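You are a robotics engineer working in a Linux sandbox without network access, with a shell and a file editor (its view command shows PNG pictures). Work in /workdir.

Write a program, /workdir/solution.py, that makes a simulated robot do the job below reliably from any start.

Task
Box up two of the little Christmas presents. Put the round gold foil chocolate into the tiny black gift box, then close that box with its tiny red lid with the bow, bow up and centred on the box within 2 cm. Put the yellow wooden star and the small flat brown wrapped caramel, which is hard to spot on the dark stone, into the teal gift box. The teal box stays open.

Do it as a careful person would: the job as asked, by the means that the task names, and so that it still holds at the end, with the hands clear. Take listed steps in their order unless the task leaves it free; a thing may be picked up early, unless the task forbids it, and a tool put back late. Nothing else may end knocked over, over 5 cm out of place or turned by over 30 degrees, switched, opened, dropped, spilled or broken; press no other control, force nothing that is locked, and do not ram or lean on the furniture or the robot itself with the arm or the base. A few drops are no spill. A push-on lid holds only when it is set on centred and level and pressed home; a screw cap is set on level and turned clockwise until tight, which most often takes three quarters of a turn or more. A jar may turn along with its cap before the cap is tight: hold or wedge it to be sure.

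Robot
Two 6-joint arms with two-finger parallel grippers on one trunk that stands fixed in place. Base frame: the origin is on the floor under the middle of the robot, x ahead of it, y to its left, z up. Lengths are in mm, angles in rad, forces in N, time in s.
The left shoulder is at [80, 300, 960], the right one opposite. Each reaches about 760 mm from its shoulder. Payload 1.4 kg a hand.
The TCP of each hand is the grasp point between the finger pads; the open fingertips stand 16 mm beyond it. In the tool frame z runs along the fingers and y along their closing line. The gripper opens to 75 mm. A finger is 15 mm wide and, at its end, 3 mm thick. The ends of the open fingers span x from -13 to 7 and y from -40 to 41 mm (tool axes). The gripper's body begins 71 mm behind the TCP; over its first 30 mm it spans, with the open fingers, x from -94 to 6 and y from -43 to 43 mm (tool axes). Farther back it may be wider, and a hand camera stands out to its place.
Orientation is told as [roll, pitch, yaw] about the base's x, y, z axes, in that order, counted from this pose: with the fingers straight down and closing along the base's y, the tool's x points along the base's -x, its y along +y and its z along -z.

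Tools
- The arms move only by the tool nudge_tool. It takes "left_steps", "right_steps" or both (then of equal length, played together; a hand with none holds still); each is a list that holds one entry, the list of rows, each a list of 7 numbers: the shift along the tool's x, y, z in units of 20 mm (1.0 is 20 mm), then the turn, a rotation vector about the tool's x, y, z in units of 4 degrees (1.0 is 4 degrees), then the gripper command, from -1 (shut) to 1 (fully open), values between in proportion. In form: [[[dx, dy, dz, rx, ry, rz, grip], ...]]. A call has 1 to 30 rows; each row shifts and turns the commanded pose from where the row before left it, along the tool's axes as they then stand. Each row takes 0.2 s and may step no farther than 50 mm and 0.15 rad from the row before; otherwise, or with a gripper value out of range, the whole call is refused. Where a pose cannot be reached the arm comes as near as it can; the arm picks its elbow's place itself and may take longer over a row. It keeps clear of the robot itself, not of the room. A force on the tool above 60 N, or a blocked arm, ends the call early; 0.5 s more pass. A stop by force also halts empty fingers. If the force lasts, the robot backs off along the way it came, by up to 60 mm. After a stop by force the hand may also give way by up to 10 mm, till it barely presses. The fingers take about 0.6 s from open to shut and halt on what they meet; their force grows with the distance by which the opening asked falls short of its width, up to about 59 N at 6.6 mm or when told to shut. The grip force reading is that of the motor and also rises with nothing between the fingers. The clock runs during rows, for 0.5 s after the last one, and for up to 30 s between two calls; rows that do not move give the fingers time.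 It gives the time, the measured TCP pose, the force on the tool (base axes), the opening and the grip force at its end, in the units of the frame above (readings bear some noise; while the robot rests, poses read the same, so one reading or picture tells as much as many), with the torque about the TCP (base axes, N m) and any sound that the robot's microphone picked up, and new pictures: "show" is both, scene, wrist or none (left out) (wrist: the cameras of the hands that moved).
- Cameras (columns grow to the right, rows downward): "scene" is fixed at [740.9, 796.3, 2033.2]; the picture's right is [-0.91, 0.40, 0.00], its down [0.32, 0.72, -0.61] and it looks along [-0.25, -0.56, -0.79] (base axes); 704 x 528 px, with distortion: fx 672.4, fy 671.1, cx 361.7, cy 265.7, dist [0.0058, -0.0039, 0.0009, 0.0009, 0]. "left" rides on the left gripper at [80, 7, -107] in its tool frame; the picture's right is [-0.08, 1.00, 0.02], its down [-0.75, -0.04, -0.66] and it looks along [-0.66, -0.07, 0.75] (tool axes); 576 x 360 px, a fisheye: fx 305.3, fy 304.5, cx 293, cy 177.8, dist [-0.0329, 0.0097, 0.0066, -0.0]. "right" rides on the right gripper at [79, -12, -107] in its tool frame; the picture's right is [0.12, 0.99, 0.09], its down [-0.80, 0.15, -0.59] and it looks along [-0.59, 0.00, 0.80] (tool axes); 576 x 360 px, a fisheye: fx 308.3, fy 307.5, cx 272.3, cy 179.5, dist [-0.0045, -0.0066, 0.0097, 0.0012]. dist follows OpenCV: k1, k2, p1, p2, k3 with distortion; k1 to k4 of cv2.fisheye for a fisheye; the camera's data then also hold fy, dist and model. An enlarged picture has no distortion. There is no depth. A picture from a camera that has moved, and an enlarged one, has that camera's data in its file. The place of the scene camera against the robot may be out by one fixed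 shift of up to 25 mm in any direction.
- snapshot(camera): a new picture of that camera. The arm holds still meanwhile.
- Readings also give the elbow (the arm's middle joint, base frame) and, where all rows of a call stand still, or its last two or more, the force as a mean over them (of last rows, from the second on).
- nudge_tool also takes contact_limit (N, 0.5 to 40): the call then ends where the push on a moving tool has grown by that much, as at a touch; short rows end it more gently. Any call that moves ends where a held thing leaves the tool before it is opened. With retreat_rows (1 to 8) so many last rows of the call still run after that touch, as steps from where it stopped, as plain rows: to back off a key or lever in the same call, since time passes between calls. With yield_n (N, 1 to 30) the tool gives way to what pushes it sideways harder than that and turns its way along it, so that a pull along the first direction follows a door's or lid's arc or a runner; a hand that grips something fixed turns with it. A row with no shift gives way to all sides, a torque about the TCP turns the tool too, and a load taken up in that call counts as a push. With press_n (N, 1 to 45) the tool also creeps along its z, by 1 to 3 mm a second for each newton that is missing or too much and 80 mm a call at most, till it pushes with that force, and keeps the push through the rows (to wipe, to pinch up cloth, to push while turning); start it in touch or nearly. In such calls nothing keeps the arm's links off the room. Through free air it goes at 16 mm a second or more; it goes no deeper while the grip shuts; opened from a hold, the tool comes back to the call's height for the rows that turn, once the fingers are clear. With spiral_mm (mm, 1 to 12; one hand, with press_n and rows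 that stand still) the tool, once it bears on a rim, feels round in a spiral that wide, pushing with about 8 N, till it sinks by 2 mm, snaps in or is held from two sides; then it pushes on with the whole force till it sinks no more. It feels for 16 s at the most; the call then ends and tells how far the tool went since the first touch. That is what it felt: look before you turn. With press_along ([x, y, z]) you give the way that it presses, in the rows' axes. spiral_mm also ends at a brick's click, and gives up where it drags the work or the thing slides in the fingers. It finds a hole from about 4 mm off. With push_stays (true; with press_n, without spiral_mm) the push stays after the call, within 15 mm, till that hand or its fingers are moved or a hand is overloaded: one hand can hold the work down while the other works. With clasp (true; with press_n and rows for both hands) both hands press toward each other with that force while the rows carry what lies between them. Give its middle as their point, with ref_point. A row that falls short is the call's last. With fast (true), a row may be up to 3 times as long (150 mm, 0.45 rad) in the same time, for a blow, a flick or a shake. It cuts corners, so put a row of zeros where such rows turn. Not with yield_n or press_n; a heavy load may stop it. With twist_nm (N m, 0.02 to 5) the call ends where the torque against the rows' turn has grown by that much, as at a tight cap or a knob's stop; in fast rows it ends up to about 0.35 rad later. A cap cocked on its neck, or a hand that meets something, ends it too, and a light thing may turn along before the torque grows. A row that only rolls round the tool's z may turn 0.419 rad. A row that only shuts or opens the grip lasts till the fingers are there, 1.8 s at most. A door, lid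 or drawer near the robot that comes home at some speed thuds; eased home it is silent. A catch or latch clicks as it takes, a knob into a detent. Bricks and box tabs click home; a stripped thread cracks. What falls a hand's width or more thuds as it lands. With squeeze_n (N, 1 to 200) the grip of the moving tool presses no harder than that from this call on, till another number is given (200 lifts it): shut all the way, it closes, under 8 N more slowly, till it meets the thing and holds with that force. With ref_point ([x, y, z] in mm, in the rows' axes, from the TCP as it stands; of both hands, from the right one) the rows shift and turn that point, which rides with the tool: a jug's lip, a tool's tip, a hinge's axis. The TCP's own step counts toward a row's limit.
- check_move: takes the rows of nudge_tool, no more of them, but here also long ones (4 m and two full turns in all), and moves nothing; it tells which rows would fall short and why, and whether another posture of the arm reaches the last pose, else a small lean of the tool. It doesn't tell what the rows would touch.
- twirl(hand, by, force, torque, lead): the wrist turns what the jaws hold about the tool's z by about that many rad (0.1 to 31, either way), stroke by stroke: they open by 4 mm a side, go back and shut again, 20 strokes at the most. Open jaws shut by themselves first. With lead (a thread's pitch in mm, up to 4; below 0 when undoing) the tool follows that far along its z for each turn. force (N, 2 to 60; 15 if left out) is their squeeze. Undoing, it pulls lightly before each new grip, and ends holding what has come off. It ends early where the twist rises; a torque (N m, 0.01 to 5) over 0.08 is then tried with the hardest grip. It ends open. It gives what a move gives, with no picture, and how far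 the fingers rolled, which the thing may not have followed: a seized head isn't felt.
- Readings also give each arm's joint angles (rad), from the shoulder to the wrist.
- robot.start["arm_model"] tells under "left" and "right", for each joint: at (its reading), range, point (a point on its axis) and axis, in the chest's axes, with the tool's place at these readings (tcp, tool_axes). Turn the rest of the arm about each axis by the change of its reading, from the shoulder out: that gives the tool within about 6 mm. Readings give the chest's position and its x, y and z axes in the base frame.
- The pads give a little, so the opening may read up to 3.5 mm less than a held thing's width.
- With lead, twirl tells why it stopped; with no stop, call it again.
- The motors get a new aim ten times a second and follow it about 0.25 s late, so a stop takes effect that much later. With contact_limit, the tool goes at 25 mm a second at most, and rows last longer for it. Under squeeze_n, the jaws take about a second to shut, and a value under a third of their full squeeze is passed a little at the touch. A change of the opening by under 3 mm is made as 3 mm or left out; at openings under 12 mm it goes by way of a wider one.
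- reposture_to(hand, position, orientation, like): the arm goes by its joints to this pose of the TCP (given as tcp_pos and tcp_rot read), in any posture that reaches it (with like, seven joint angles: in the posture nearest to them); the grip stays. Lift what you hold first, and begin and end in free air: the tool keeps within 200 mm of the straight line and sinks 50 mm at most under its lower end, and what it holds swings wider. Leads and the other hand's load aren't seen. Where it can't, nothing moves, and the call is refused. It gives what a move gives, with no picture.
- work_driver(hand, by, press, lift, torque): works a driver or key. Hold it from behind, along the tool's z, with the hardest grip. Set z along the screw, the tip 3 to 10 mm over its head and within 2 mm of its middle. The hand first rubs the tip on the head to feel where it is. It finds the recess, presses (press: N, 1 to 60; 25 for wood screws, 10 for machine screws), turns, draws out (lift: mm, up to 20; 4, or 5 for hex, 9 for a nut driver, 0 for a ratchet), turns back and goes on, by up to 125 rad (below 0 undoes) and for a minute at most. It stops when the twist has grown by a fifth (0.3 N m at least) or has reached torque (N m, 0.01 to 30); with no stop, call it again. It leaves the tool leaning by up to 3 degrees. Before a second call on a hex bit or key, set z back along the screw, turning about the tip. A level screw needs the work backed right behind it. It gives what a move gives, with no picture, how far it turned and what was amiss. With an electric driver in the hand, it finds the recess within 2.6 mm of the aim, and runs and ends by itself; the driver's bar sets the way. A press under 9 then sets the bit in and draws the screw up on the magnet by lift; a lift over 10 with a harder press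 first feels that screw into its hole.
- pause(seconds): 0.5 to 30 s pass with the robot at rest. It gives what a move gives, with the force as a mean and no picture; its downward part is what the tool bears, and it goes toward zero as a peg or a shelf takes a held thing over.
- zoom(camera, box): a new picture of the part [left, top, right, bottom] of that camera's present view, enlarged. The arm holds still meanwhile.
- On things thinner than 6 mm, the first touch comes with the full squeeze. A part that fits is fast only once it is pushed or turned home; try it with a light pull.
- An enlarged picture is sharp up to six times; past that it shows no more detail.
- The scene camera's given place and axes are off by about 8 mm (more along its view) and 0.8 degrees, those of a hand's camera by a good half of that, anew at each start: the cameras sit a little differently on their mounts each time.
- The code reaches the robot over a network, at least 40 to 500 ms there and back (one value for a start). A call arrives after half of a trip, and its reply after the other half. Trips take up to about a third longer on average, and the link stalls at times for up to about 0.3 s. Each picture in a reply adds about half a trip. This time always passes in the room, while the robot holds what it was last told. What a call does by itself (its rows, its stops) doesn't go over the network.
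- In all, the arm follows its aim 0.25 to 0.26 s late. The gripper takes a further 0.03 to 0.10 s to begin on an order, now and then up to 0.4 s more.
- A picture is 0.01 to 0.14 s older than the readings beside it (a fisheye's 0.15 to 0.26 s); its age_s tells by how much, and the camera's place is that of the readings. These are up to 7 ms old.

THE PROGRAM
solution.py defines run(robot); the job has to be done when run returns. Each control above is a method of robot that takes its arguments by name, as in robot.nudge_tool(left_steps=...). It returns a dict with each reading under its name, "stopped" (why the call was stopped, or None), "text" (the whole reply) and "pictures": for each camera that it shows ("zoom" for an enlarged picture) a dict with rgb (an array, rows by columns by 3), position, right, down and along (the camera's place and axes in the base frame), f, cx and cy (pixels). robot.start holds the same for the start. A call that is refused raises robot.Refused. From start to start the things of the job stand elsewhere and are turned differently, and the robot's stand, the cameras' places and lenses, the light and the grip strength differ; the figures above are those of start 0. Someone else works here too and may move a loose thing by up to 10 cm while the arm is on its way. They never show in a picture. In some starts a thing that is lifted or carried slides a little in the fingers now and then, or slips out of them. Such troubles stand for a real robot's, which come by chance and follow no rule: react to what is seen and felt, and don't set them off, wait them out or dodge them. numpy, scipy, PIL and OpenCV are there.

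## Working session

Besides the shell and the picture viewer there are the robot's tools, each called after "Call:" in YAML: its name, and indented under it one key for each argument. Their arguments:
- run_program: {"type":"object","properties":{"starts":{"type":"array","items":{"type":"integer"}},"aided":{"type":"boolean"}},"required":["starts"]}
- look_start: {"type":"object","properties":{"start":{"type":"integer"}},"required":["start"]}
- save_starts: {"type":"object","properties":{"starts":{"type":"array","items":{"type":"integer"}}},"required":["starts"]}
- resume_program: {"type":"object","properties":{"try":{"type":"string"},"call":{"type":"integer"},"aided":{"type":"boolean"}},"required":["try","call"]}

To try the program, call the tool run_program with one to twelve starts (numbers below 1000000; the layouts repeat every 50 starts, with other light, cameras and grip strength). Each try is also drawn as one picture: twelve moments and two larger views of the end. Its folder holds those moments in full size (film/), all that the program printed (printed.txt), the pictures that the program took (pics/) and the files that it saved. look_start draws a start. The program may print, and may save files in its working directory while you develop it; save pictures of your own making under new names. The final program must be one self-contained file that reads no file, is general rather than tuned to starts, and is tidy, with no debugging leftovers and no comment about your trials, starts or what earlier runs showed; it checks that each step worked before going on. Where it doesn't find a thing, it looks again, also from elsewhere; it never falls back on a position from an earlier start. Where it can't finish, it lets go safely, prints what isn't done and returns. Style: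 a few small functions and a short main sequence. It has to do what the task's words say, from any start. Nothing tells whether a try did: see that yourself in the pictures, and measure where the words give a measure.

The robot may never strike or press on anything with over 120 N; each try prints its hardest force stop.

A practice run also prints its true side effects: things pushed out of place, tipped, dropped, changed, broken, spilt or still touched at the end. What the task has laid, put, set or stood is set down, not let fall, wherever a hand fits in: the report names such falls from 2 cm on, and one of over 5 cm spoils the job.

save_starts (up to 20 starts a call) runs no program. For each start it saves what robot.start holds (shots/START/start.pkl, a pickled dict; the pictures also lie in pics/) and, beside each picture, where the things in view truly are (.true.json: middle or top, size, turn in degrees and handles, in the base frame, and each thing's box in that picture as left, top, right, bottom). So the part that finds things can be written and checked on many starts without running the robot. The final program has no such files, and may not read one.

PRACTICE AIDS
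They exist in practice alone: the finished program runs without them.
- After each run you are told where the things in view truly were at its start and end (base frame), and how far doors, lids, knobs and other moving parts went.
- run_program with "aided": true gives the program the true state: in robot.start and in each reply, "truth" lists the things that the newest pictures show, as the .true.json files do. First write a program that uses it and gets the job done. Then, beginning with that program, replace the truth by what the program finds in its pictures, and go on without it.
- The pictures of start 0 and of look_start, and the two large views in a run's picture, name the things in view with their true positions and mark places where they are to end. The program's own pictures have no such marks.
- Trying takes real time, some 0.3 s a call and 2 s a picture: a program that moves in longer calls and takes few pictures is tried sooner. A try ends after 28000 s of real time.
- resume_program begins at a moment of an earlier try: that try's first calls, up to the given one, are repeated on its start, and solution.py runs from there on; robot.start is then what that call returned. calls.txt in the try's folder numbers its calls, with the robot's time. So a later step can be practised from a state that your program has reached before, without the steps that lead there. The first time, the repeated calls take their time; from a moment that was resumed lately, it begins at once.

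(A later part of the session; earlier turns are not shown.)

```bash
cd /workdir && cat dev/parts/p0* dev/parts/p1* dev/parts/p2*
```

```text
"""Box up the presents."""
from dataclasses import dataclass, replace
from functools import cached_property

import cv2
import numpy as np
from numpy.linalg import inv, norm
from scipy import ndimage
from scipy.optimize import least_squares, minimize
from scipy.spatial import ConvexHull
from scipy.spatial.transform import Rotation

SHOULDER_OUT, UPPER_ARM, FOREARM, WRIST = 20.0, 264.0, 252.2, 74.0
WRIST_TO_TCP = np.array([44.0, 0.0, 166.3])
JOINT_RANGE = np.array([[-1.3, -1.0, 0.15, -1.2, -1.2, -2.04], [1.3, 1.6, 2.6, 1.75, 1.2, 2.04]])
JOINT_SPARE = np.array([0.1, 0.1, 0.12, 0.04, 0.1, 0.04])
ARM_ERRORS = np.r_[np.full(6, 0.04), np.full(3, 30.0)]    # usual offsets of the joints and of the arm's foot
FULL_GAP = 75.0
GRASP_ROOM, RELEASE_ROOM = 15.0, 5.0                      # how much wider than a thing the fingers open
TIP_HEIGHT = 2.0
LID_PLUG = 4.2
STAGING_COST = 4.0
PAD = np.array([-1.0, 0.0, 9.0])                          # the point between the pads that holds small things
PARKED = (170, 470, 100)
OUTLOOKS = [(450, 380, 115, 0.31), (470, 210, 115, 0.38), (450, 40, 115, 0.52, 0.44)]
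WRIST_BOX = [108, 0, 468, 360]
COUNTER_HEIGHT = 910.0                                    # a first guess, which the survey corrects
MAP_CORNER, MAP_SIZE = np.array([280.0, -660.0]), np.array([630.0, 1320.0])
GRAIN_CELL = 0.7
SLIDE_AND_TURN = np.eye(6)[[0, 1, 5]]
MM_PER_STEP = np.repeat([1, 200], 3)                      # weighs a shift and a rotation vector alike


class Setback(Exception):
    """A step did not work, or something is not where it was."""


# ---------------------------------------------------------------- geometry

def pose(position=(0, 0, 0), axes=np.eye(3)):
    """A 4 x 4 pose, or a stack of them."""
    position, axes = np.asarray(position, float), np.asarray(axes)
    out = np.zeros(np.broadcast_shapes(position.shape[:-1], axes.shape[:-2]) + (4, 4))
    out[..., :3, :3], out[..., :3, 3], out[..., 3, 3] = axes, position, 1
    return out


def turn(axis, angle):
    """The pose turned by an angle, or by each of many, about "x", "y" or "z"."""
    angle = np.asarray(angle, float)
    axes = Rotation.from_euler(axis, angle.reshape(-1, 1)).as_matrix()
    return pose(axes=axes.reshape(angle.shape + (3, 3)))


def upright(x, y, yaw, z=0.0):
    return pose(np.stack(np.broadcast_arrays(x, y, z), -1)) @ turn("z", yaw)


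def raised(place, height):
    return pose((0, 0, height)) @ place


def shrunk(place, factor):
    return pose(place[:3, 3] / factor, place[:3, :3])


def heading(place):
    return np.arctan2(place[..., 1, 0], place[..., 0, 0])


def carry(place, points):
    """Points given in a pose's frame, or in each of many, as seen from outside."""
    return np.asarray(points, float) @ np.swapaxes(place[..., :3, :3], -1, -2) + place[..., None, :3, 3]


def shifted(place, step):
    """The pose moved by a shift and a rotation vector, both in outer axes."""
    return pose(place[:3, 3] + step[:3], Rotation.from_rotvec(step[3:]).as_matrix() @ place[:3, :3])


def step_between(start, end):
    twist = Rotation.from_matrix(end[..., :3, :3] @ np.swapaxes(start[..., :3, :3], -1, -2)).as_rotvec()
    return np.concatenate([end[..., :3, 3] - start[..., :3, 3], twist], -1)


def grid(*values):
    return np.stack(np.meshgrid(*values, indexing="ij"), -1).reshape(-1, len(values))


def tool_pose(joints):
    """Forward kinematics, from the point of the first axis at shoulder height."""
    swing, shoulder, elbow, pitch, side, roll = np.moveaxis(joints, -1, 0)
    return (turn("z", swing) @ pose((SHOULDER_OUT, 0, 0)) @ turn("y", shoulder) @ pose((0, 0, UPPER_ARM))
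            @ turn("y", elbow) @ pose((0, 0, FOREARM)) @ turn("y", pitch) @ pose((0, 0, WRIST))
            @ turn("x", -side) @ turn("z", roll) @ pose(WRIST_TO_TCP))


def joint_angles(tool):
    """Inverse of tool_pose for one or many poses; out of reach, the elbow is 0."""
    wrist = tool[..., :3, 3] - tool[..., :3, :3] @ WRIST_TO_TCP
    swing = np.arctan2(wrist[..., 1], wrist[..., 0])
    axes = (turn("z", -swing) @ tool)[..., :3, :3]
    slope = np.pi - np.arctan2(axes[..., 0, 2], -axes[..., 2, 2])
    out = np.hypot(wrist[..., 0], wrist[..., 1]) - SHOULDER_OUT - WRIST * np.sin(slope)
    up = wrist[..., 2] - WRIST * np.cos(slope)
    elbow = np.arccos(np.clip((out**2 + up**2 - UPPER_ARM**2 - FOREARM**2) / (2 * UPPER_ARM * FOREARM), -1, 1))
    shoulder = np.arctan2(out, up) - np.arctan2(FOREARM * np.sin(elbow), UPPER_ARM + FOREARM * np.cos(elbow))
    side = np.arcsin(np.clip(axes[..., 1, 2], -1, 1))
    roll = np.arctan2(axes[..., 1, 0], axes[..., 1, 1])
    return np.stack([swing, shoulder, elbow, slope - shoulder - elbow, side, roll], -1)


# ---------------------------------------------------------------- shapes

@dataclass(eq=False)
class Shape:
    """A thing as convex parts, with its origin under its middle."""
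    name: str
    parts: list
    tint: tuple            # weights on log red, green and blue that make it stand out from its ground
    period: float = np.pi  # the least turn that leaves it looking the same
    sure: float = 0.45     # the outline score from which it counts as seen
    walls: list = None     # the solid parts of a hollow thing
    patch: "Shape" = None  # a part with a tint of its own that is easier to spot
    grips: list = ()       # x, y, heading of the hand, and the width between the pads
    slant: float = 0.0     # how far the closing line may comfortably slope
    squeeze: float = 5.0
    pinch: float = np.inf  # how far the fingers may close beyond the touch

    @cached_property
    def corners(self):
        return np.vstack(self.parts)

    @cached_property
    def radius(self):
        return norm(self.corners[:, :2], axis=1).max()

    @cached_property
    def size(self):
        return np.r_[np.ptp(self.corners[:, :2], axis=0), self.corners[:, 2].max()]

    @cached_property
    def skin(self):
        return wire(self.parts, 6)


def block(length, width, foot, top):
    return grid([-length / 2, length / 2], [-width / 2, width / 2], [foot, top])


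def ring(along, across, height, count=16):
    angle = np.arange(count) * 2 * np.pi / count
    return np.c_[along * np.cos(angle), across * np.sin(angle), np.full(count, height)]


def repeated(part, count):
    return list(carry(turn("z", np.arange(count) * 2 * np.pi / count), part))


def open_box(name, length, width, height, wall, **looks):
    ends = repeated(block(wall, width, 0, height) + ((length - wall) / 2, 0, 0), 2)
    sides = repeated(block(length, wall, 0, height) + (0, (width - wall) / 2, 0), 2)
    return Shape(name, [block(length, width, 0, height)], walls=[block(length, width, 0, 2), *ends, *sides], **looks)


def wire(parts, spacing):
    """Points along the edges of convex parts."""
    edges = [part[[face[i - 1], face[i]]] for part in parts for face in ConvexHull(part).simplices for i in range(3)]
    points = np.vstack([*parts, *(np.linspace(a, b, 2 + int(norm(a - b) / spacing)) for a, b in edges)])
    return points[np.unique(points // spacing, axis=0, return_index=True)[1]]


def finger_parts(gap, sections=4):
    """Both fingers in the tool frame, section by section from the tips."""
    cuts = [grid([back, 6.5], [gap / 2 + inner, gap / 2 + outer], [z]) for z, back, inner, outer in FINGER_CUTS]
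    return [np.vstack(cuts[i:i + 2]) * (1, side, 1) for i in range(sections) for side in (1, -1)]


def hand_points(gap):
    """Points all over a hand in the tool frame, for one gap or for each of many."""
    return HAND + np.multiply.outer(np.asarray(gap) / 2, HAND_SPREAD)


FINGER_CUTS = [(16, -5, 0, 2.6), (-10, -30, 1.0, 9.0), (-33, -52, 2, 20), (-54, -94, 3, 30), (-75, -94, 3, 30)]
FINGER = np.vstack([np.linspace((x0, a[3], a[0]), (x1, b[3], b[0]), 9) for a, b in zip(FINGER_CUTS, FINGER_CUTS[1:4])
                    for x0, x1 in ((6.5, 6.5), (a[1], b[1]))])
HOUSING = wire([grid([-100, 12], [-62, 62], [-100, -62]), grid([-130, 10], [-45, 45], [-200, -125]),
                grid([66, 108], [-32, 32], [-137, -95])], 16)
HAND = np.vstack([FINGER, FINGER * (1, -1, 1), HOUSING])
HAND_SPREAD = np.outer(np.repeat([1, -1, 0], [len(FINGER), len(FINGER), len(HOUSING)]), (0, 1, 0))

STAR_POINT = [(x, y, z) for x, y in ((0, 0), (15.3, -11.1), (38, 0), (15.3, 11.1)) for z in (0, 16)]
BLACK_BOX = open_box("black box", 48, 34, 27, 2, tint=(-4, -4, 5))
TEAL_BOX = open_box("teal box", 100.5, 100.5, 62, 4, tint=(-4, 3, 1), period=np.pi / 2, sure=0.35)
CHOCOLATE = Shape("chocolate", [np.vstack([ring(r, r, z) for r, z in ((9, 0), (11.5, 4), (11.5, 9), (9, 14), (4, 17.5))])],
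                  (3, 5, -8), 0.1, grips=[(0, 0, yaw, 23) for yaw in np.arange(24) * np.pi / 12], slant=0.35)
BOW = np.vstack([ring(r, 0.75 * r, z) for r, z in ((26.2, 10.3), (29.4, 12.6), (27.7, 16.4), (19, 20.4))])
LID = Shape("lid", [block(48.5, 35.5, LID_PLUG, 7.5), BOW], (1, -6, 4), sure=0.4, patch=Shape("bow", [BOW], (5, -5, 0)),
            grips=[(0, 0, i * np.pi / 2, (44, 58)[i % 2]) for i in range(4)], slant=0.08, pinch=5)
STAR = Shape("star", repeated(STAR_POINT, 5), (3, 3, -5), 0.4 * np.pi, slant=0.12, squeeze=22,
             grips=[(-back * np.cos(yaw), -back * np.sin(yaw), yaw + flip, 44)
                    for back, yaw, flip in grid([19, 27], np.arange(5) * 0.4 * np.pi, [0, np.pi])])
CARAMEL = Shape("caramel", [np.vstack([block(90, 16, 4, 8), block(40, 26, 0, 10), block(55, 10, 0, 18)])], (14, -7, -10), sure=0.35,
                grips=[(0, 0, 0, 26), (0, 0, np.pi, 26)], slant=0.25)
```

```bash
cd /workdir && cat dev/parts/p3* dev/parts/p4*
```

```text
# ---------------------------------------------------------------- pictures

@dataclass
class View:
    """A picture without distortion. Wholly black pixels count as unseen."""
    rgb: np.ndarray
    lens: np.ndarray
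    place: np.ndarray

    @classmethod
    def of(cls, picture):
        lens = np.array([[picture["f"], 0, picture["cx"]], [0, picture["f"], picture["cy"]], [0, 0, 1]])
        axes = Rotation.from_matrix(np.c_[picture["right"], picture["down"], picture["along"]]).as_matrix()
        return cls(np.maximum(picture["rgb"], 1).astype(np.uint8), lens, pose(picture["position"], axes))

    def moved(self, step):
        return replace(self, place=shifted(self.place, np.asarray(step)))

    def seen_from(self, frame):
        return replace(self, place=frame @ self.place)

    def project(self, points):
        ahead = (np.asarray(points) - self.place[:3, 3]) @ self.place[:3, :3] @ self.lens.T
        return ahead[..., :2] / np.maximum(ahead[..., 2:], 1)

    def ground(self, pixels):
        rays = np.c_[pixels, np.ones(len(pixels))] @ inv(self.lens).T @ self.place[:3, :3].T
        return self.place[:3, 3] - rays * (self.place[2, 3] / rays[:, 2:])

    def sees(self, points):
        return sample(self.rgb, self.project(points)[:, None], 0)[:, 0].all(-1)

    def from_above(self, corner, size, cell):
        """The picture laid out on the counter, with x along rows and y down columns."""
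        to_pixel = self.lens @ inv(self.place)[:3] @ [[cell, 0, corner[0]], [0, cell, corner[1]], [0, 0, 0], [0, 0, 1]]
        columns, rows = np.round(np.asarray(size) / cell).astype(int)
        plan = cv2.warpPerspective(self.rgb, to_pixel, (columns, rows), flags=cv2.INTER_LINEAR | cv2.WARP_INVERSE_MAP)
        plan[to_pixel[2, 0] * np.arange(columns) + to_pixel[2, 1] * np.arange(rows)[:, None] < -to_pixel[2, 2]] = 0
        return plan

    def around(self, point, radius, cell):
        """A small square view centred on a point, where a pixel spans `cell` mm."""
        ray = (point - self.place[:3, 3]) @ self.place[:3, :3]
        axes = Rotation.from_euler("YX", [np.arctan2(ray[0], ray[2]), -np.arcsin(ray[1] / norm(ray))]).as_matrix()
        size = int(2 * radius / cell)
        lens = np.array([[norm(ray) / cell, 0, size / 2], [0, norm(ray) / cell, size / 2], [0, 0, 1]])
        fine = int(np.clip(np.ceil(self.lens[0, 0] / lens[0, 0]), 1, 4))
        shrink = np.array([[1, 0, (1 - fine) / 2], [0, 1, (1 - fine) / 2], [0, 0, fine]])
        rgb = cv2.warpPerspective(self.rgb, self.lens @ axes @ inv(lens) @ shrink, (size * fine,) * 2,
                                  flags=cv2.INTER_LINEAR | cv2.WARP_INVERSE_MAP).astype(np.float32)
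        rgb[rgb == 0] = np.nan
        return View(cv2.resize(rgb, (size, size), interpolation=cv2.INTER_AREA), lens, self.place @ pose(axes=axes))

    def silhouette(self, parts, place):
        mask = np.zeros(self.rgb.shape[:2], np.uint8)
        for part in parts:
            corners = np.clip(self.project(carry(place, part)), -8000, 8000)
            cv2.fillConvexPoly(mask, cv2.convexHull(np.round(corners * 16).astype(np.int32)), 1, shift=4)
        return mask

    def without(self, parts, place, margin=7):
        """The view with something that stands in the way blacked out."""
        hidden = cv2.dilate(self.silhouette(parts, place), np.ones((margin, margin)))
        return replace(self, rgb=self.rgb * (1 - hidden[..., None]))


def sample(image, pixels, outside=np.nan):
    return cv2.remap(image, pixels.astype(np.float32), None, cv2.INTER_LINEAR, borderValue=outside)


class Contrast:
    """Scores how well a shape's outline parts its own tint from the ground, near one place of a view."""

    def __init__(self, view, shape, place, leeway, reach):
        self.shape, cell = shape, reach / 2
        middle = carry(place, shape.corners).mean(0)
        self.view = view.around(middle, 1.15 * norm(shape.size) / 2 + leeway + 3 * reach, cell)
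        self.tint = cv2.GaussianBlur(np.log(self.view.rgb + 5) @ np.float32(shape.tint), (5, 5), 1.1)

    def outline(self, place, count):
        contours, _ = cv2.findContours(self.view.silhouette(self.shape.parts, place), cv2.RETR_EXTERNAL, cv2.CHAIN_APPROX_NONE)
        contours = [c[:, 0] for c in contours] or [np.zeros((1, 2))]
        points = np.vstack(contours)
        along = np.vstack([np.roll(c, -3, 0) - np.roll(c, 3, 0) for c in contours])
        inward = along[:, ::-1] * (1, -1) / (norm(along, axis=1, keepdims=True) + 1e-6)
        every = max(1, len(points) // count)
        return points[::every], inward[::every]

    def score(self, place, shifts=np.zeros((1, 2)), count=1000):
        """From 0 (nothing there) toward 1, for each shift of the outline in pixels."""
        points, inward = self.outline(place, count)
        points = points + shifts[:, None]
        rise = sample(self.tint, points + 2 * inward) - sample(self.tint, points - 2 * inward)
        seen = np.isfinite(rise).sum(1)
        return np.nansum(rise / (1 + abs(rise)), 1) / np.maximum(seen, 0.6 * len(inward))


def fit(views, shape, place, ways=SLIDE_AND_TURN, reaches=(3.0, 1.2, 0.5)):
    """Refine a pose along some ways, each a shift and a rotation vector. Returns it with its score."""
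    ways = np.asarray(ways) * np.repeat([1, 2 / norm(shape.size)], 3)
    sights = [(view, part) for view in views for part in (shape, shape.patch) if part]
    for reach in reaches:
        judges = [Contrast(*sight, place, 3 * reach, reach) for sight in sights]
        simplex = np.vstack([np.zeros(len(ways)), reach * np.eye(len(ways))])
        best = minimize(lambda x: -np.mean([judge.score(shifted(place, x @ ways)) for judge in judges]), simplex[0],
                        method="Nelder-Mead", options=dict(initial_simplex=simplex, xatol=0.1 * reach, fatol=0.01))
        place = shifted(place, best.x @ ways)
    return place, np.mean([Contrast(*sight, place, 0, 1.5).score(place) for sight in sights])


def search(view, shape, spots, keep=5):
    """The best places and scores for a shape standing at any of the spots (x, y), best first."""
    tile = 0.1 * norm(view.place[:3, 3] - np.r_[spots.mean(0), 0])
    tiles = np.floor((spots - spots.min(0)) / tile) @ (1, 1000)
    yaws = np.linspace(0, shape.period, int(np.ceil(shape.period * shape.radius / 6)), endpoint=False)
    rough = []
    for key in np.unique(tiles):
        group = np.c_[spots[tiles == key], np.full(np.sum(tiles == key), shape.size[2] / 2)]
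        middle = group.mean(0)
        judge = Contrast(view, shape.patch or shape, upright(*middle[:2], 0), tile, 3.0)
        shifts = judge.view.project(group) - judge.view.project(middle)
        scores = np.array([judge.score(upright(*middle[:2], yaw), shifts, 30) for yaw in yaws])
        yaw, spot = np.unravel_index(scores.argmax(), scores.shape)
        rough.append((upright(*group[spot, :2], yaws[yaw]), scores.max()))
    rough.sort(key=lambda found: -found[1])
    return sorted((fit([view], shape, place) for place, _ in rough[:keep]), key=lambda found: -found[1])


# ---------------------------------------------------------------- the counter

def grain(view, corner, size):
    """The stone's fine speckle seen from above, at even strength; 0 where unseen."""
    plan = view.from_above(corner, size, GRAIN_CELL)
    grey = np.log(plan.mean(2, dtype=np.float32) + 6)
    speckle = cv2.GaussianBlur(grey, (0, 0), 1.0) - cv2.GaussianBlur(grey, (0, 0), 3.5)
    speckle /= np.sqrt(cv2.GaussianBlur(speckle**2, (0, 0), 5)) + 0.004
    return speckle * cv2.erode(plan.all(2).astype(np.uint8), np.ones((13, 13)))


def match_grain(view, stone, leeway, patch=48, span=432):
    """Rows of x, y where the view puts a patch of stone and x, y where the map has it."""
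    start = ((view.place[:2, 3] + 130 * view.place[:2, 2] - MAP_CORNER) / GRAIN_CELL).astype(int) - span // 2
    seen = grain(view, MAP_CORNER + start * GRAIN_CELL, [span * GRAIN_CELL] * 2)
    known = cv2.warpAffine(stone, np.c_[np.eye(2), leeway - start], (span + 2 * leeway,) * 2)
    pairs = []
    for i, j in grid(*[np.arange(0, span - patch + 1, patch // 2)] * 2):
        piece, wide = seen[j:j + patch, i:i + patch], patch + 2 * leeway
        if np.mean(piece != 0) < 0.75:
            continue
        likeness = cv2.matchTemplate(known[j:j + wide, i:i + wide], piece, cv2.TM_CCORR) / patch**2
        _, peak, _, (x, y) = cv2.minMaxLoc(likeness)
        if peak > 0.12 and 0 < min(x, y) and max(x, y) < 2 * leeway:
            before, after = likeness[[y, y - 1], [x - 1, x]], likeness[[y, y + 1], [x + 1, x]]
            shift = np.array([x, y]) - leeway + (before - after) / (2 * (before + after) - 4 * peak)
            middle = MAP_CORNER + (start + (i, j) + (patch - 1) / 2) * GRAIN_CELL
            pairs.append([*middle, *(middle + shift * GRAIN_CELL)])
    return np.reshape(pairs, (-1, 4))


def register(view, stone, leeways):
    """Find a hand camera's place from the grain. Returns the view, points and their pixels, or None."""
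    for leeway in leeways:
        pairs = match_grain(view, stone, leeway)
        if len(pairs) >= 8:
            model = cv2.estimateAffine2D if leeway > 20 else cv2.findHomography
            _, agree = model(pairs[:, :2].copy(), pairs[:, 2:].copy(), method=cv2.RANSAC,
                             ransacReprojThreshold=0.7 + leeway / 30, maxIters=20000)
            pairs = pairs[agree.ravel() > 0]
        if len(pairs) < 8:
            return None
        pixels, points = view.project(np.insert(pairs[:, :2], 2, 0, 1)), np.insert(pairs[:, 2:], 2, 0, 1)
        spread = np.repeat([30, 0.1], 3)

        def misfit(step):
            return np.r_[(view.moved(step).project(points) - pixels).ravel(), step / spread]
        view = view.moved(least_squares(misfit, np.zeros(6), loss="soft_l1", x_scale=spread).x)
    return (view, points, pixels) if len(points) >= 14 else None


def disc(radius):
    return cv2.getStructuringElement(cv2.MORPH_ELLIPSE, (2 * int(radius) + 1,) * 2)


def on_map(layer, points):
    """The values of a map, one cell to the millimetre, under some points."""
    cells = np.clip(points[..., :2] - MAP_CORNER + 0.5, 0, MAP_SIZE - 1).astype(np.int32)
    return layer[cells[..., 1], cells[..., 0]]


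def bare_stone(view):
    """A map of the empty counter: the largest area that no clear edge crosses."""
    plan = replace(view, rgb=cv2.blur(view.rgb, (3, 3))).from_above(MAP_CORNER, MAP_SIZE, 1)
    tone = cv2.GaussianBlur(np.log(cv2.medianBlur(plan, 7) + np.float32(20)), (0, 0), 1)
    slope = cv2.morphologyEx(3 * tone - 2 * tone.mean(2, keepdims=True), cv2.MORPH_GRADIENT, disc(2)).max(2)
    count, edges, stats, _ = cv2.connectedComponentsWithStats(np.uint8(slope > 0.14))
    clear = (ndimage.maximum(slope, edges, range(count)) > 0.28) & (stats[:, cv2.CC_STAT_AREA] > 120)
    count, areas = cv2.connectedComponents(cv2.erode(np.uint8(~clear[edges] & plan.all(2)), disc(5)))
    shares = np.bincount(on_map(areas, grid(range(520, 720, 4), range(-200, 200, 4))), minlength=count + 1)
    return cv2.dilate(np.uint8(areas == 1 + shares[1:].argmax()), disc(5))


class Counter:
    """The scene camera's picture of the counter. Its top is the plane z = 0 of all places."""

    def __init__(self, robot):
        self.robot = robot
        camera = View.of(robot.start["pictures"]["scene"])
        self.view = View(camera.rgb.repeat(4, 0).repeat(4, 1), np.diag([4, 4, 1]) @ camera.lens,
                         raised(camera.place, -COUNTER_HEIGHT))
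        self.photograph()

    def photograph(self):
        """Piece a sharp picture of the working area together from enlarged tiles."""
        rgb = np.zeros_like(self.view.rgb)
        tile = np.array(rgb.shape[1::-1]) // 16
        area = self.view.project(grid(np.arange(360, 830, 10), np.arange(-560, 541, 10), [0]))
        for corner in grid(range(4), range(4)):
            if np.all(area // (4 * tile) == corner, 1).sum() > 15:
                box = np.r_[corner * tile, (corner + 1) * tile].tolist()
                part = View.of(self.robot.zoom(camera="scene", box=box)["pictures"]["zoom"])
                to_whole = self.view.lens @ inv(part.lens) @ [[1, 0, -2], [0, 1, -2], [0, 0, 1]]
                cv2.warpAffine(cv2.copyMakeBorder(part.rgb, 2, 2, 2, 2, cv2.BORDER_REPLICATE), to_whole[:2],
                               rgb.shape[1::-1], rgb, cv2.INTER_LINEAR, cv2.BORDER_TRANSPARENT)
        self.adopt(replace(self.view, rgb=rgb))

    def adopt(self, view):
        self.view, self.stone, self.bare = view, grain(view, MAP_CORNER, MAP_SIZE), bare_stone(view)

    def register(self, view, lost=False):
        """Like register, with a wider search when the view's place is only a rough guess."""
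        tries = [(0, (80, 14, 5)), (0.08, (80, 14, 5)), (-0.08, (80, 14, 5))] if lost else [(0, (16, 5)), (0, (50, 14, 5))]
        found = (register(view.moved([0, 0, 0, 0, 0, yaw]), self.stone, leeways) for yaw, leeways in tries)
        return next(filter(None, found), None)

    def level(self, views):
        """Correct the scene camera's tilt, so that it lays the grain out as the hands' views do."""
        fixes = list(filter(None, (self.register(view, lost=True) for view in views)))
        middle = pose((550, 0, 0))

        def tilted(angles):
            return replace(self.view, place=middle @ turn("x", angles[0]) @ turn("y", angles[1]) @ inv(middle) @ self.view.place)

        def misfit(x):
            return np.concatenate([(view.moved(step).ground(pixels) - tilted(x).ground(self.view.project(points))).ravel()
                                   for (view, points, pixels), step in zip(fixes, x[2:].reshape(-1, 6))] + [5 * x[:2]])
        self.adopt(tilted(least_squares(misfit, np.zeros(2 + 6 * len(fixes)), loss="soft_l1", f_scale=0.15, x_scale="jac").x))

    def islands(self, shape):
        """The spots where something of about this shape's size stands, with bare stone around it."""
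        rim = disc(shape.radius + 22) - np.pad(disc(shape.radius + 14), 8)
        around = cv2.filter2D(np.float32(self.bare), -1, rim / rim.sum(), borderType=cv2.BORDER_CONSTANT)
        spots = grid(range(340, 830, 3), range(-560, 560, 3), [shape.size[2] / 2])
        seen = self.view.ground(self.view.project(spots))
        return spots[(on_map(cv2.dilate(self.bare, disc(5)), seen) == 0) & (on_map(around, seen) > 0.35), :2]

    def find(self, shape, others):
        """The likeliest place of a thing on the counter, away from the other things, or None."""
        view, spots = self.view, self.islands(shape)
        for other, place in others.items():
            view = view.without(other.parts, place, 3)
        spots = spots[view.sees(np.insert(spots, 2, shape.size[2] / 2, 1))]

        def merit(found):
            place, score = found
            judge = Contrast(self.view, shape, place, 10, 3.0)
            points, inward = judge.outline(place, 60)
            outside, inside = (on_map(self.bare, judge.view.ground(points + way * inward)) for way in (-7, 2))
            return score + 0.4 * np.mean(outside > inside)
        seen = [found for found in search(view, shape, spots, 7) if found[1] > shape.sure]
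        return max(seen, key=merit)[0] if seen else None

    def clutter(self, places):
        """A map of how high the things that are no part of the job can be, judged by their outlines."""
        view = self.view
        for shape, place in places.items():
            view = view.without([shape.corners], place, 45)
        front = ndimage.minimum_filter1d(np.where(self.bare.any(1), self.bare.argmax(1), MAP_SIZE[0]), 121)
        covered = np.uint8((self.bare == 0) & (np.arange(MAP_SIZE[0]) > front[:, None] + 15))
        unknown = covered * view.from_above(MAP_CORNER, MAP_SIZE, 1).all(2)
        heights = np.float32(18) * cv2.morphologyEx(unknown, cv2.MORPH_OPEN, disc(6))
        column = cv2.morphologyEx(unknown, cv2.MORPH_OPEN, disc(25))
        for height in range(10, 190, 10):
            spread = view.place[2, 3] / (view.place[2, 3] - height)
            shadow = np.c_[spread * np.eye(2), (1 - spread) * (view.place[:2, 3] - MAP_CORNER)]
            column &= cv2.warpAffine(covered, shadow, covered.shape[::-1], flags=cv2.WARP_INVERSE_MAP, borderValue=1)
            heights[column > 0] = height + 10
        return heights
```

```bash
cd /workdir && cat dev/parts/p5* dev/parts/p6*
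```

```text
# ---------------------------------------------------------------- the hands

class Hand:
    """One arm. It learns from its camera where its fingers truly are."""

    def __init__(self, robot, name):
        self.robot, self.name, self.side = robot, name, 1 if name == "left" else -1
        self.base = pose((60, 300 * self.side, 960 - COUNTER_HEIGHT))
        self.errors, self.fixes, self.mount = np.zeros(9), [], pose()
        self.opening, self.load, self.hold = FULL_GAP, None, pose()
        self.read(robot.start)
        self.aim = self.joints

    def read(self, reply):
        axes = Rotation.from_euler("xyz", reply[self.name + "_tcp_rot"]).as_matrix() @ np.diag([-1, 1, -1])
        self.reading = pose(reply[self.name + "_tcp_pos"], axes)
        self.joints = joint_angles(inv(self.base) @ raised(self.reading, -COUNTER_HEIGHT))
        self.gap = reply[self.name + "_finger_gap"]

    def place_at(self, joints, errors=None):
        errors = self.errors if errors is None else errors
        return pose(errors[6:]) @ self.base @ tool_pose(joints + errors[:6])

    def joints_for(self, place):
        return joint_angles(inv(pose(self.errors[6:]) @ self.base) @ place) - self.errors[:6]

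    @property
    def place(self):
        return self.place_at(self.joints)

    def bearing(self, point):
        return np.arctan2(point[1] - self.base[1, 3], point[0] - self.base[0, 3])

    def posture(self, x, outward, z, lean=0.0, roll=0.0):
        """Joint angles for a place on this arm's side, with the fingers leaning away from the arm."""
        y = outward * self.side
        return self.joints_for(upright(x, y, self.bearing((x, y)), z) @ turn("y", np.pi - lean) @ turn("z", roll * self.side))

    def strain(self, places):
        """A cost for nearing the joints' limits at places and just above them; infinite beyond."""
        joints = self.joints_for(np.stack([places, raised(places, 30)]))
        room = np.minimum(joints - JOINT_RANGE[0], JOINT_RANGE[1] - joints).min(0) - JOINT_SPARE
        return np.where(room.min(-1) > 0, 3 * np.sum(np.maximum(1 - room / 0.25, 0)**2, -1), np.inf)

    def send(self, steps, **options):
        rows = [np.r_[step[:3] / 20, np.degrees(step[3:]) / 4, 2 * self.opening / FULL_GAP - 1].tolist() for step in steps]
        for first in range(0, len(rows), 30):
            reply = self.robot.nudge_tool(**{self.name + "_steps": [rows[first:first + 30]]}, **options)
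            self.read(reply)
            if reply["stopped"] or "out of reach" in reply["text"]:
                self.aim = self.joints
                raise Setback(f"the {self.name} arm stopped: {reply['stopped'] or 'out of reach'}")

    def follow(self, path, stride=30):
        """Go through a list of joint angles, by about `stride` mm a row at most."""
        aims = [self.aim]
        for joints in np.clip(path, *JOINT_RANGE):
            course = tool_pose(np.linspace(aims[-1], joints, 11))
            length = 10 * norm(np.reshape(step_between(course[:-1], course[1:]) * np.repeat([1, 290], 3), (-1, 3)), axis=1).max()
            aims += list(np.linspace(aims[-1], joints, 2 + int(length / stride))[1:])
        tools, self.aim = tool_pose(np.array(aims + aims[-1:])), aims[-1]
        self.send(step_between(pose(), inv(tools[:-1]) @ tools[1:]))

    def steer(self, goal):
        """Move the aim by as much as the fingers are off a place nearby."""
        if norm(step_between(self.place, goal)[3:]) < 0.02:
            goal = pose(goal[:3, 3], self.place[:3, :3])
        step = step_between(tool_pose(self.joints), tool_pose(self.joints_for(goal)))
        self.follow([joint_angles(shifted(tool_pose(self.aim), step))], stride=7)

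    def lifted(self, joints, height):
        """The same posture, swung up about the shoulder until the fingers are that much higher."""
        reach = norm(tool_pose(joints)[..., :2, 3], axis=-1) - SHOULDER_OUT
        return joints - np.multiply.outer(height / reach, np.eye(6)[1])

    def grip(self, opening, **options):
        self.opening = min(opening, FULL_GAP)
        self.send(np.zeros((3, 6)), **options)

    def glance(self):
        """The hand camera's view, placed in the tool frame."""
        view = View.of(self.robot.zoom(camera=self.name, box=WRIST_BOX)["pictures"]["zoom"])
        return view.seen_from(self.mount @ inv(self.reading))

    def find_fingers(self):
        """Correct the camera's place on its bracket by where it sees the open fingers."""
        fingers = Shape("fingers", finger_parts(self.gap, 2), (-2, -1, 0))
        self.mount = inv(fit([self.glance()], fingers, pose(), np.eye(6)[:3], (3.0, 3.0, 1.2, 0.6))[0]) @ self.mount

    def learn(self, joints, place):
        """Refit the arm's errors to the places found so far, trusting the near and the recent most."""
        self.fixes = self.fixes[-15:] + [(joints, place)]
        angles, places = map(np.array, zip(*self.fixes))
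        doubt = 0.15 + 6 * norm(angles - joints, axis=1) + np.sqrt(np.arange(len(angles)))[::-1]

        def misfit(errors):
            steps = step_between(self.place_at(angles, errors), places)
            return np.r_[(steps * MM_PER_STEP / doubt[:, None]).ravel(), errors / ARM_ERRORS]
        self.errors = least_squares(misfit, self.errors, x_scale=ARM_ERRORS).x


def oversize(fixes):
    """By what factor the places found for the hands are too far apart for the arms' joint angles."""
    spread = np.r_[0.03, 0.02, ARM_ERRORS[:6], ARM_ERRORS]

    def misfit(x):
        errors = {"left": np.r_[x[2:8], x[14:]], "right": x[8:]}
        steps = [step_between(turn("z", x[1]) @ hand.place_at(joints, errors[hand.name]), shrunk(place, 1 + x[0]))
                 for hand, joints, place in fixes]
        return np.r_[np.ravel(steps * MM_PER_STEP), x / spread]
    return 1 + least_squares(misfit, np.zeros(len(spread)), x_scale=spread).x[0]


# ---------------------------------------------------------------- planning

class Terrain:
    """Maps of the heights on the counter, widened by safety margins."""

    def __init__(self, clutter, places, box=None):
        layers = {shape: self.draw(shape, place, clutter.shape) for shape, place in places.items()}
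        self.tight = cv2.dilate(np.max([0 * clutter, *layers.values()], 0), disc(2))
        around = np.max([clutter, *(layers[shape] for shape in layers if shape is not box)], 0)
        self.near, self.wide = cv2.dilate(around, disc(5)), cv2.dilate(around, disc(12))
        self.travel = cv2.dilate(np.maximum(self.tight, clutter), disc(22))

    @staticmethod
    def draw(shape, place, size):
        layer = np.zeros(size, np.float32)
        for part in shape.walls or shape.parts:
            corners = carry(place, part)
            outline = cv2.convexHull(np.int32(16 * (corners[:, :2] - MAP_CORNER)))
            cv2.fillConvexPoly(layer, outline, corners[:, 2].max(), shift=4)
        return layer

    def crowding(self, tools, gaps):
        """A cost for how close a hand comes to things it has no business with."""
        near, wide = (np.sqrt(np.maximum(hand_depth(layer, tools, gaps), 0)) for layer in (self.near, self.wide))
        return near + 0.3 * wide


def depth(layer, places, points):
    """How far points that ride on each of the places reach below a map of heights."""
    points = carry(places, points)
    return np.max(on_map(layer, points) - points[..., 2], -1)


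def hand_depth(layer, tools, gaps):
    batches = np.array_split(np.arange(len(tools)), 1 + len(tools) // 300)
    return np.concatenate([depth(layer, tools[batch], hand_points(gaps[batch])) for batch in batches])


def grasps_of(thing):
    """Tool poses in a thing's frame with the fingertips just off the counter, their widths and their costs."""
    choice = grid(range(len(thing.grips)), np.radians(np.arange(-20, 51, 7)), [0, -1, 1, -2, 2])
    (x, y, yaw, widths), lean, slant = np.array(thing.grips)[choice[:, 0].astype(int)].T, choice[:, 1], choice[:, 2]
    tools = upright(x, y, yaw) @ turn("x", slant * thing.slant) @ turn("y", np.pi - lean) @ pose(-PAD)
    heights = carry(tools, hand_points(widths + GRASP_ROOM))[..., 2]
    tips = heights[:, HAND[:, 2] > PAD[2]].min(1)
    tools[:, 2, 3] += TIP_HEIGHT - tips
    fine = heights.min(1) >= tips
    return tools[fine], widths[fine], (((lean - 0.3) / 0.5)**2 + slant**2)[fine]


def reach_costs(hand, terrain, places, grasps, widths):
    """For each place (rows) and grasp, the cost of taking a thing up or setting it down there."""
    tools = places[:, None] @ grasps
    costs = hand.strain(tools)
    able = np.isfinite(costs)
    gaps = np.broadcast_to(widths + GRASP_ROOM, able.shape)[able]
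    costs[able] += np.where(hand_depth(terrain.tight, tools[able], gaps) > 0, np.inf, terrain.crowding(tools[able], gaps))
    return costs


def seats_for(hand, terrain, thing, box, box_place):
    """Poses in which a thing touches down in or on a box, how far it then settles, and their costs."""
    if thing is LID:
        return box_place @ upright(0, 0, [0, np.pi], box.size[2] - LID_PLUG), np.zeros(2), np.zeros(2)
    shifts = [0, -7, 7] if box is TEAL_BOX else [0]
    x, y, yaw, tilt = grid(shifts, shifts, np.arange(24) * np.pi / 12, [0, -0.25, 0.25, 0.5]).T
    outward, middle = turn("z", hand.bearing(box_place[:3, 3])), thing.size[2] / 2
    seats = (pose(carry(box_place, np.c_[x, y, 0 * x])) @ outward @ turn("y", -tilt) @ inv(outward)
             @ turn("z", heading(box_place) + yaw) @ pose((0, 0, -middle)))
    heights = depth(terrain.tight, seats, thing.skin)
    seats[:, 2, 3] += heights
    fits = heights < box.size[2] - 8
    return seats[fits], (heights - heights.min())[fits], ((tilt / 0.3)**2 + np.hypot(x, y) / 20)[fits]


def seat_costs(hand, terrain, thing, seating, grasps, widths):
    """For each seat (rows) and grasp, its cost and the tool's pose at which the fingers let go."""
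    seats, settles, awkward = seating
    tools = seats[:, None] @ grasps
    able = np.isfinite(hand.strain(tools))
    rows, columns = np.nonzero(able)
    gaps = widths[columns] + RELEASE_ROOM
    lifts = np.maximum(hand_depth(terrain.tight, tools[able], gaps), 0) * (thing is not LID)
    tools[rows, columns, 2, 3] += lifts
    falls, costs = lifts + settles[rows], np.full(able.shape, np.inf)
    costs[able] = np.where(falls < 43, falls / 8 + np.maximum(falls - 16, 0) / 2, np.inf) + awkward[rows] + hand.strain(tools[able])
    costs[costs > costs.min(0) + 3] = np.inf
    rows, columns = np.nonzero(np.isfinite(costs))
    costs[rows, columns] += terrain.crowding(tools[rows, columns], widths[columns] + RELEASE_ROOM)
    return costs, tools


def staging_places(counter, terrain, thing):
    """Free places, well in from the edge, where one hand can leave a thing for the other."""
    free = cv2.morphologyEx(counter.bare, cv2.MORPH_CLOSE, disc(6)) & (terrain.near == 0)
    spots = grid(range(400, 700, 10), range(-200, 201, 10))
    room = on_map(cv2.distanceTransform(free, cv2.DIST_L2, 5), spots) - thing.radius
    costs = np.hypot(spots[:, 0] - 60, abs(spots[:, 1]) + 300) + 3 * np.maximum(40 - room, 0) + 1000 * (room < 8)
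    chosen = []
    for spot in spots[np.argsort(costs)]:
        if len(chosen) < 3 and all(norm(spot - other) > 35 for other in chosen):
            chosen.append(spot)
    return np.array([upright(*spot, yaw) for spot in chosen for yaw in np.arange(0, thing.period, 0.2)])


def plan_move(hands, counter, terrain, thing, box, places):
    """The best next move of a thing: hand, grasp, width, and a staging place unless it goes straight to the box."""
    grasps, widths, awkward = grasps_of(thing)
    stages = staging_places(counter, terrain(thing), thing)
    on_counter = np.concatenate([[places[thing]], stages])
    reach = np.array([reach_costs(hand, terrain(thing), on_counter, grasps, widths) for hand in hands])
    at_box = terrain(thing, box)
    seat = np.array([seat_costs(hand, at_box, thing, seats_for(hand, at_box, thing, box, places[box]), grasps, widths)[0].min(0)
                     for hand in hands]) + awkward
    take, stage = reach[:, :1] + awkward, reach[:, 1:]
    onward = np.min(stage + seat[:, None], (0, 2)) + STAGING_COST
    totals = take + np.concatenate([seat[:, None] - awkward, stage + onward[:, None]], 1)
    if not np.isfinite(totals.min()):
        raise Setback(f"no hand can bring the {thing.name} to the {box.name}")
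    hand, way, grasp = np.unravel_index(totals.argmin(), totals.shape)
    return hands[hand], grasps[grasp], widths[grasp], stages[way - 1] if way else None
```

```bash
cd /workdir && cat dev/parts/p7*
```

```text
# ---------------------------------------------------------------- the job

class Bench:
    """The robot at its counter, with the places of the things as last seen."""

    def __init__(self, robot):
        self.robot, self.counter = robot, None
        self.hands = [Hand(robot, "left"), Hand(robot, "right")]
        self.places, self.packed = {}, {}
        self.clutter = np.zeros(MAP_SIZE[::-1].astype(int), np.float32)

    def terrain(self, thing=None, box=None):
        return Terrain(self.clutter, {shape: place for shape, place in self.places.items() if shape is not thing}, box)

    # ---- moving

    def travel(self, hand, goal):
        """Go to some joint angles low over the counter, rising over whatever is in the way."""
        heights = self.terrain(hand.load).travel
        points = np.vstack([hand_points(FULL_GAP), hand_points(30), *([carry(hand.hold, hand.load.skin)] if hand.load else [])])
        path = np.linspace(hand.joints, goal, 2 + int(norm((goal - hand.joints) * (5, 5, 4, 3, 2, 1.5)) / 0.25))
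        lifts = depth(heights, hand.place_at(path), points) + (18 if hand.load else 30)
        lifts = ndimage.maximum_filter1d(np.r_[max(lifts[0], 0), lifts[1:-1], max(lifts[-1], 0)], 3)
        lifts = np.max(lifts - 20 * abs(np.subtract.outer(*[np.arange(len(path))] * 2)), 1)
        hand.follow([*hand.lifted(path, lifts), goal], stride=30 if hand.load else 40)

    def hover(self, hand, tool, height):
        self.travel(hand, hand.lifted(hand.joints_for(raised(tool, 30)), height - 30))

    def rise(self, hand, height=45):
        hand.steer(raised(hand.place, 25))
        hand.follow([hand.lifted(hand.aim, height - 25)], stride=15)

    def park(self, hand):
        if norm(hand.joints - hand.posture(*PARKED)) > 0.2:
            self.travel(hand, hand.posture(*PARKED))

    def lower(self, hand, tool, gate, tolerance):
        """Come down on a tool pose, lining up by camera before passing the height `gate` above it."""
        for above in (20, 12, 7, 4, 2, 1, 0, 0, 0, 0):
            hand.steer(raised(tool, gate + above))
            view = self.look(hand)
            if above < 10 and norm(step_between(hand.place, tool)[:2]) < tolerance:
                return view
        return view

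    def touch_down(self, hand, tool):
        for _ in range(8):
            height = hand.place[2, 3] - tool[2, 3]
            if height < 1:
                break
            hand.steer(raised(tool, max(0.5 * height - 2, 0)))

    # ---- looking

    def look(self, hand, lost=False):
        """The hand camera's view of the counter, without the fingers and their load."""
        glance = hand.glance().without(finger_parts(hand.gap), pose(), 11)
        if hand.load:
            glance = glance.without(hand.load.parts, hand.hold, 21)
        fix = self.counter.register(glance.seen_from(hand.place), lost)
        if fix:
            hand.learn(hand.joints, fix[0].place @ inv(glance.place))
        return glance.seen_from(hand.place)

    def calibrate(self):
        """Bring the scene camera, the hand cameras and the arms into one frame."""
        for hand in self.hands:
            x, y, _ = hand.place[:3, 3]
            hand.follow([hand.joints_for(pose((min(x, 300), y, 100), hand.place[:3, :3])), hand.posture(*PARKED)])
            hand.find_fingers()
        self.counter, shots = Counter(self.robot), []
        for hand in self.hands:
            for outlook in OUTLOOKS:
                hand.follow([hand.posture(*outlook)], stride=40)
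                shots.append((hand, hand.joints, hand.glance().without(finger_parts(hand.gap), pose(), 11)))
            hand.follow([hand.posture(*PARKED)], stride=40)
        views = [glance.seen_from(hand.place_at(joints)) for hand, joints, glance in shots]
        self.counter.level(views)
        self.counter.level(views)
        found = [self.counter.register(view, lost=True) for view in views]
        fixes = [(hand, joints, fix[0].place @ inv(glance.place)) for (hand, joints, glance), fix in zip(shots, found) if fix]
        factor = oversize(fixes)
        self.counter.adopt(replace(self.counter.view, place=shrunk(self.counter.view.place, factor)))
        for hand, joints, place in fixes:
            hand.learn(joints, shrunk(place, factor))

    def take_stock(self):
        """Find every thing that is not packed yet in the scene camera's picture."""
        found = {}
        for shape in (TEAL_BOX, STAR, LID, BLACK_BOX, CHOCOLATE, CARAMEL):
            place = self.places[shape] if shape in self.packed else self.counter.find(shape, found)
            if place is not None:
                found[shape] = place
        self.places, self.clutter = found, self.counter.clutter(found)

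    def confirm(self, view, shape):
        """Find a thing close up near where it was, and note its exact place."""
        spots = self.places[shape][:2, 3] + grid(*[np.arange(-45, 46, 3)] * 2)
        place, score = search(view, shape, spots, 2)[0]
        if score < shape.sure:
            raise Setback(f"the {shape.name} is not where it was")
        turns = np.round((heading(self.places[shape]) - heading(place)) / shape.period)
        self.places[shape] = place @ turn("z", turns * shape.period)

    # ---- handling

    def pick(self, hand, thing, grasp, width):
        hand.opening = min(width + GRASP_ROOM, FULL_GAP)
        self.hover(hand, self.places[thing] @ grasp, 60)
        self.confirm(self.look(hand), thing)
        tool = self.places[thing] @ grasp
        self.lower(hand, tool, thing.size[2], 2.0)
        self.touch_down(hand, tool)
        self.look(hand)
        hand.grip(max(width - thing.pinch, 0), squeeze_n=thing.squeeze)
        hand.load, hand.hold = thing, inv(hand.place) @ self.places[thing]
        hand.hold[1, 3] = inv(grasp)[1, 3]
        self.rise(hand)
        self.look(hand)

    def release(self, hand, tool, gate, tolerance, room):
        self.lower(hand, tool, gate, tolerance)
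        self.touch_down(hand, tool)
        self.look(hand)
        hand.grip(hand.gap + room)
        place = hand.place @ hand.hold
        self.places[hand.load], hand.load = upright(*place[:2, 3], heading(place)), None
        self.look(hand)
        self.rise(hand, gate + 30)
        return self.look(hand)

    def stage(self, hand, place):
        thing, tool = hand.load, place @ inv(hand.hold)
        self.hover(hand, tool, 35)
        self.confirm(self.release(hand, tool, 5, 5.0, GRASP_ROOM), thing)

    def best_seat(self, hand, box):
        terrain = self.terrain(hand.load, box)
        seating = seats_for(hand, terrain, hand.load, box, self.places[box])
        costs, tools = seat_costs(hand, terrain, hand.load, seating, inv(hand.hold)[None], np.array([hand.gap]))
        if not np.isfinite(costs.min()):
            raise Setback(f"the {box.name} is out of reach")
        return tools[costs.argmin(), 0]

    def seat(self, hand, box):
        thing, tool = hand.load, self.best_seat(hand, box)
        gate = box.size[2] + 5 - carry(tool @ hand.hold, thing.skin)[:, 2].min()
        self.hover(hand, tool, gate + 45)
        self.confirm(self.look(hand), box)
        self.release(hand, self.best_seat(hand, box), max(gate, 8), 1.2, 20 if thing is LID else RELEASE_ROOM)
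        self.packed[thing] = box
        if thing is LID:
            self.places[thing][2, 3] = 24

    def pack(self, thing, box):
        for _ in range(3):
            hand, grasp, width, stage = plan_move(self.hands, self.counter, self.terrain, thing, box, self.places)
            self.park(next(other for other in self.hands if other is not hand))
            self.pick(hand, thing, grasp, width)
            if stage is None:
                return self.seat(hand, box)
            self.stage(hand, stage)


def run(robot):
    bench = Bench(robot)
    bench.calibrate()
    bench.take_stock()
    for thing, box in [(CHOCOLATE, BLACK_BOX), (LID, BLACK_BOX), (STAR, TEAL_BOX), (CARAMEL, TEAL_BOX)]:
        bench.pack(thing, box)
    for hand in bench.hands:
        bench.park(hand)
```

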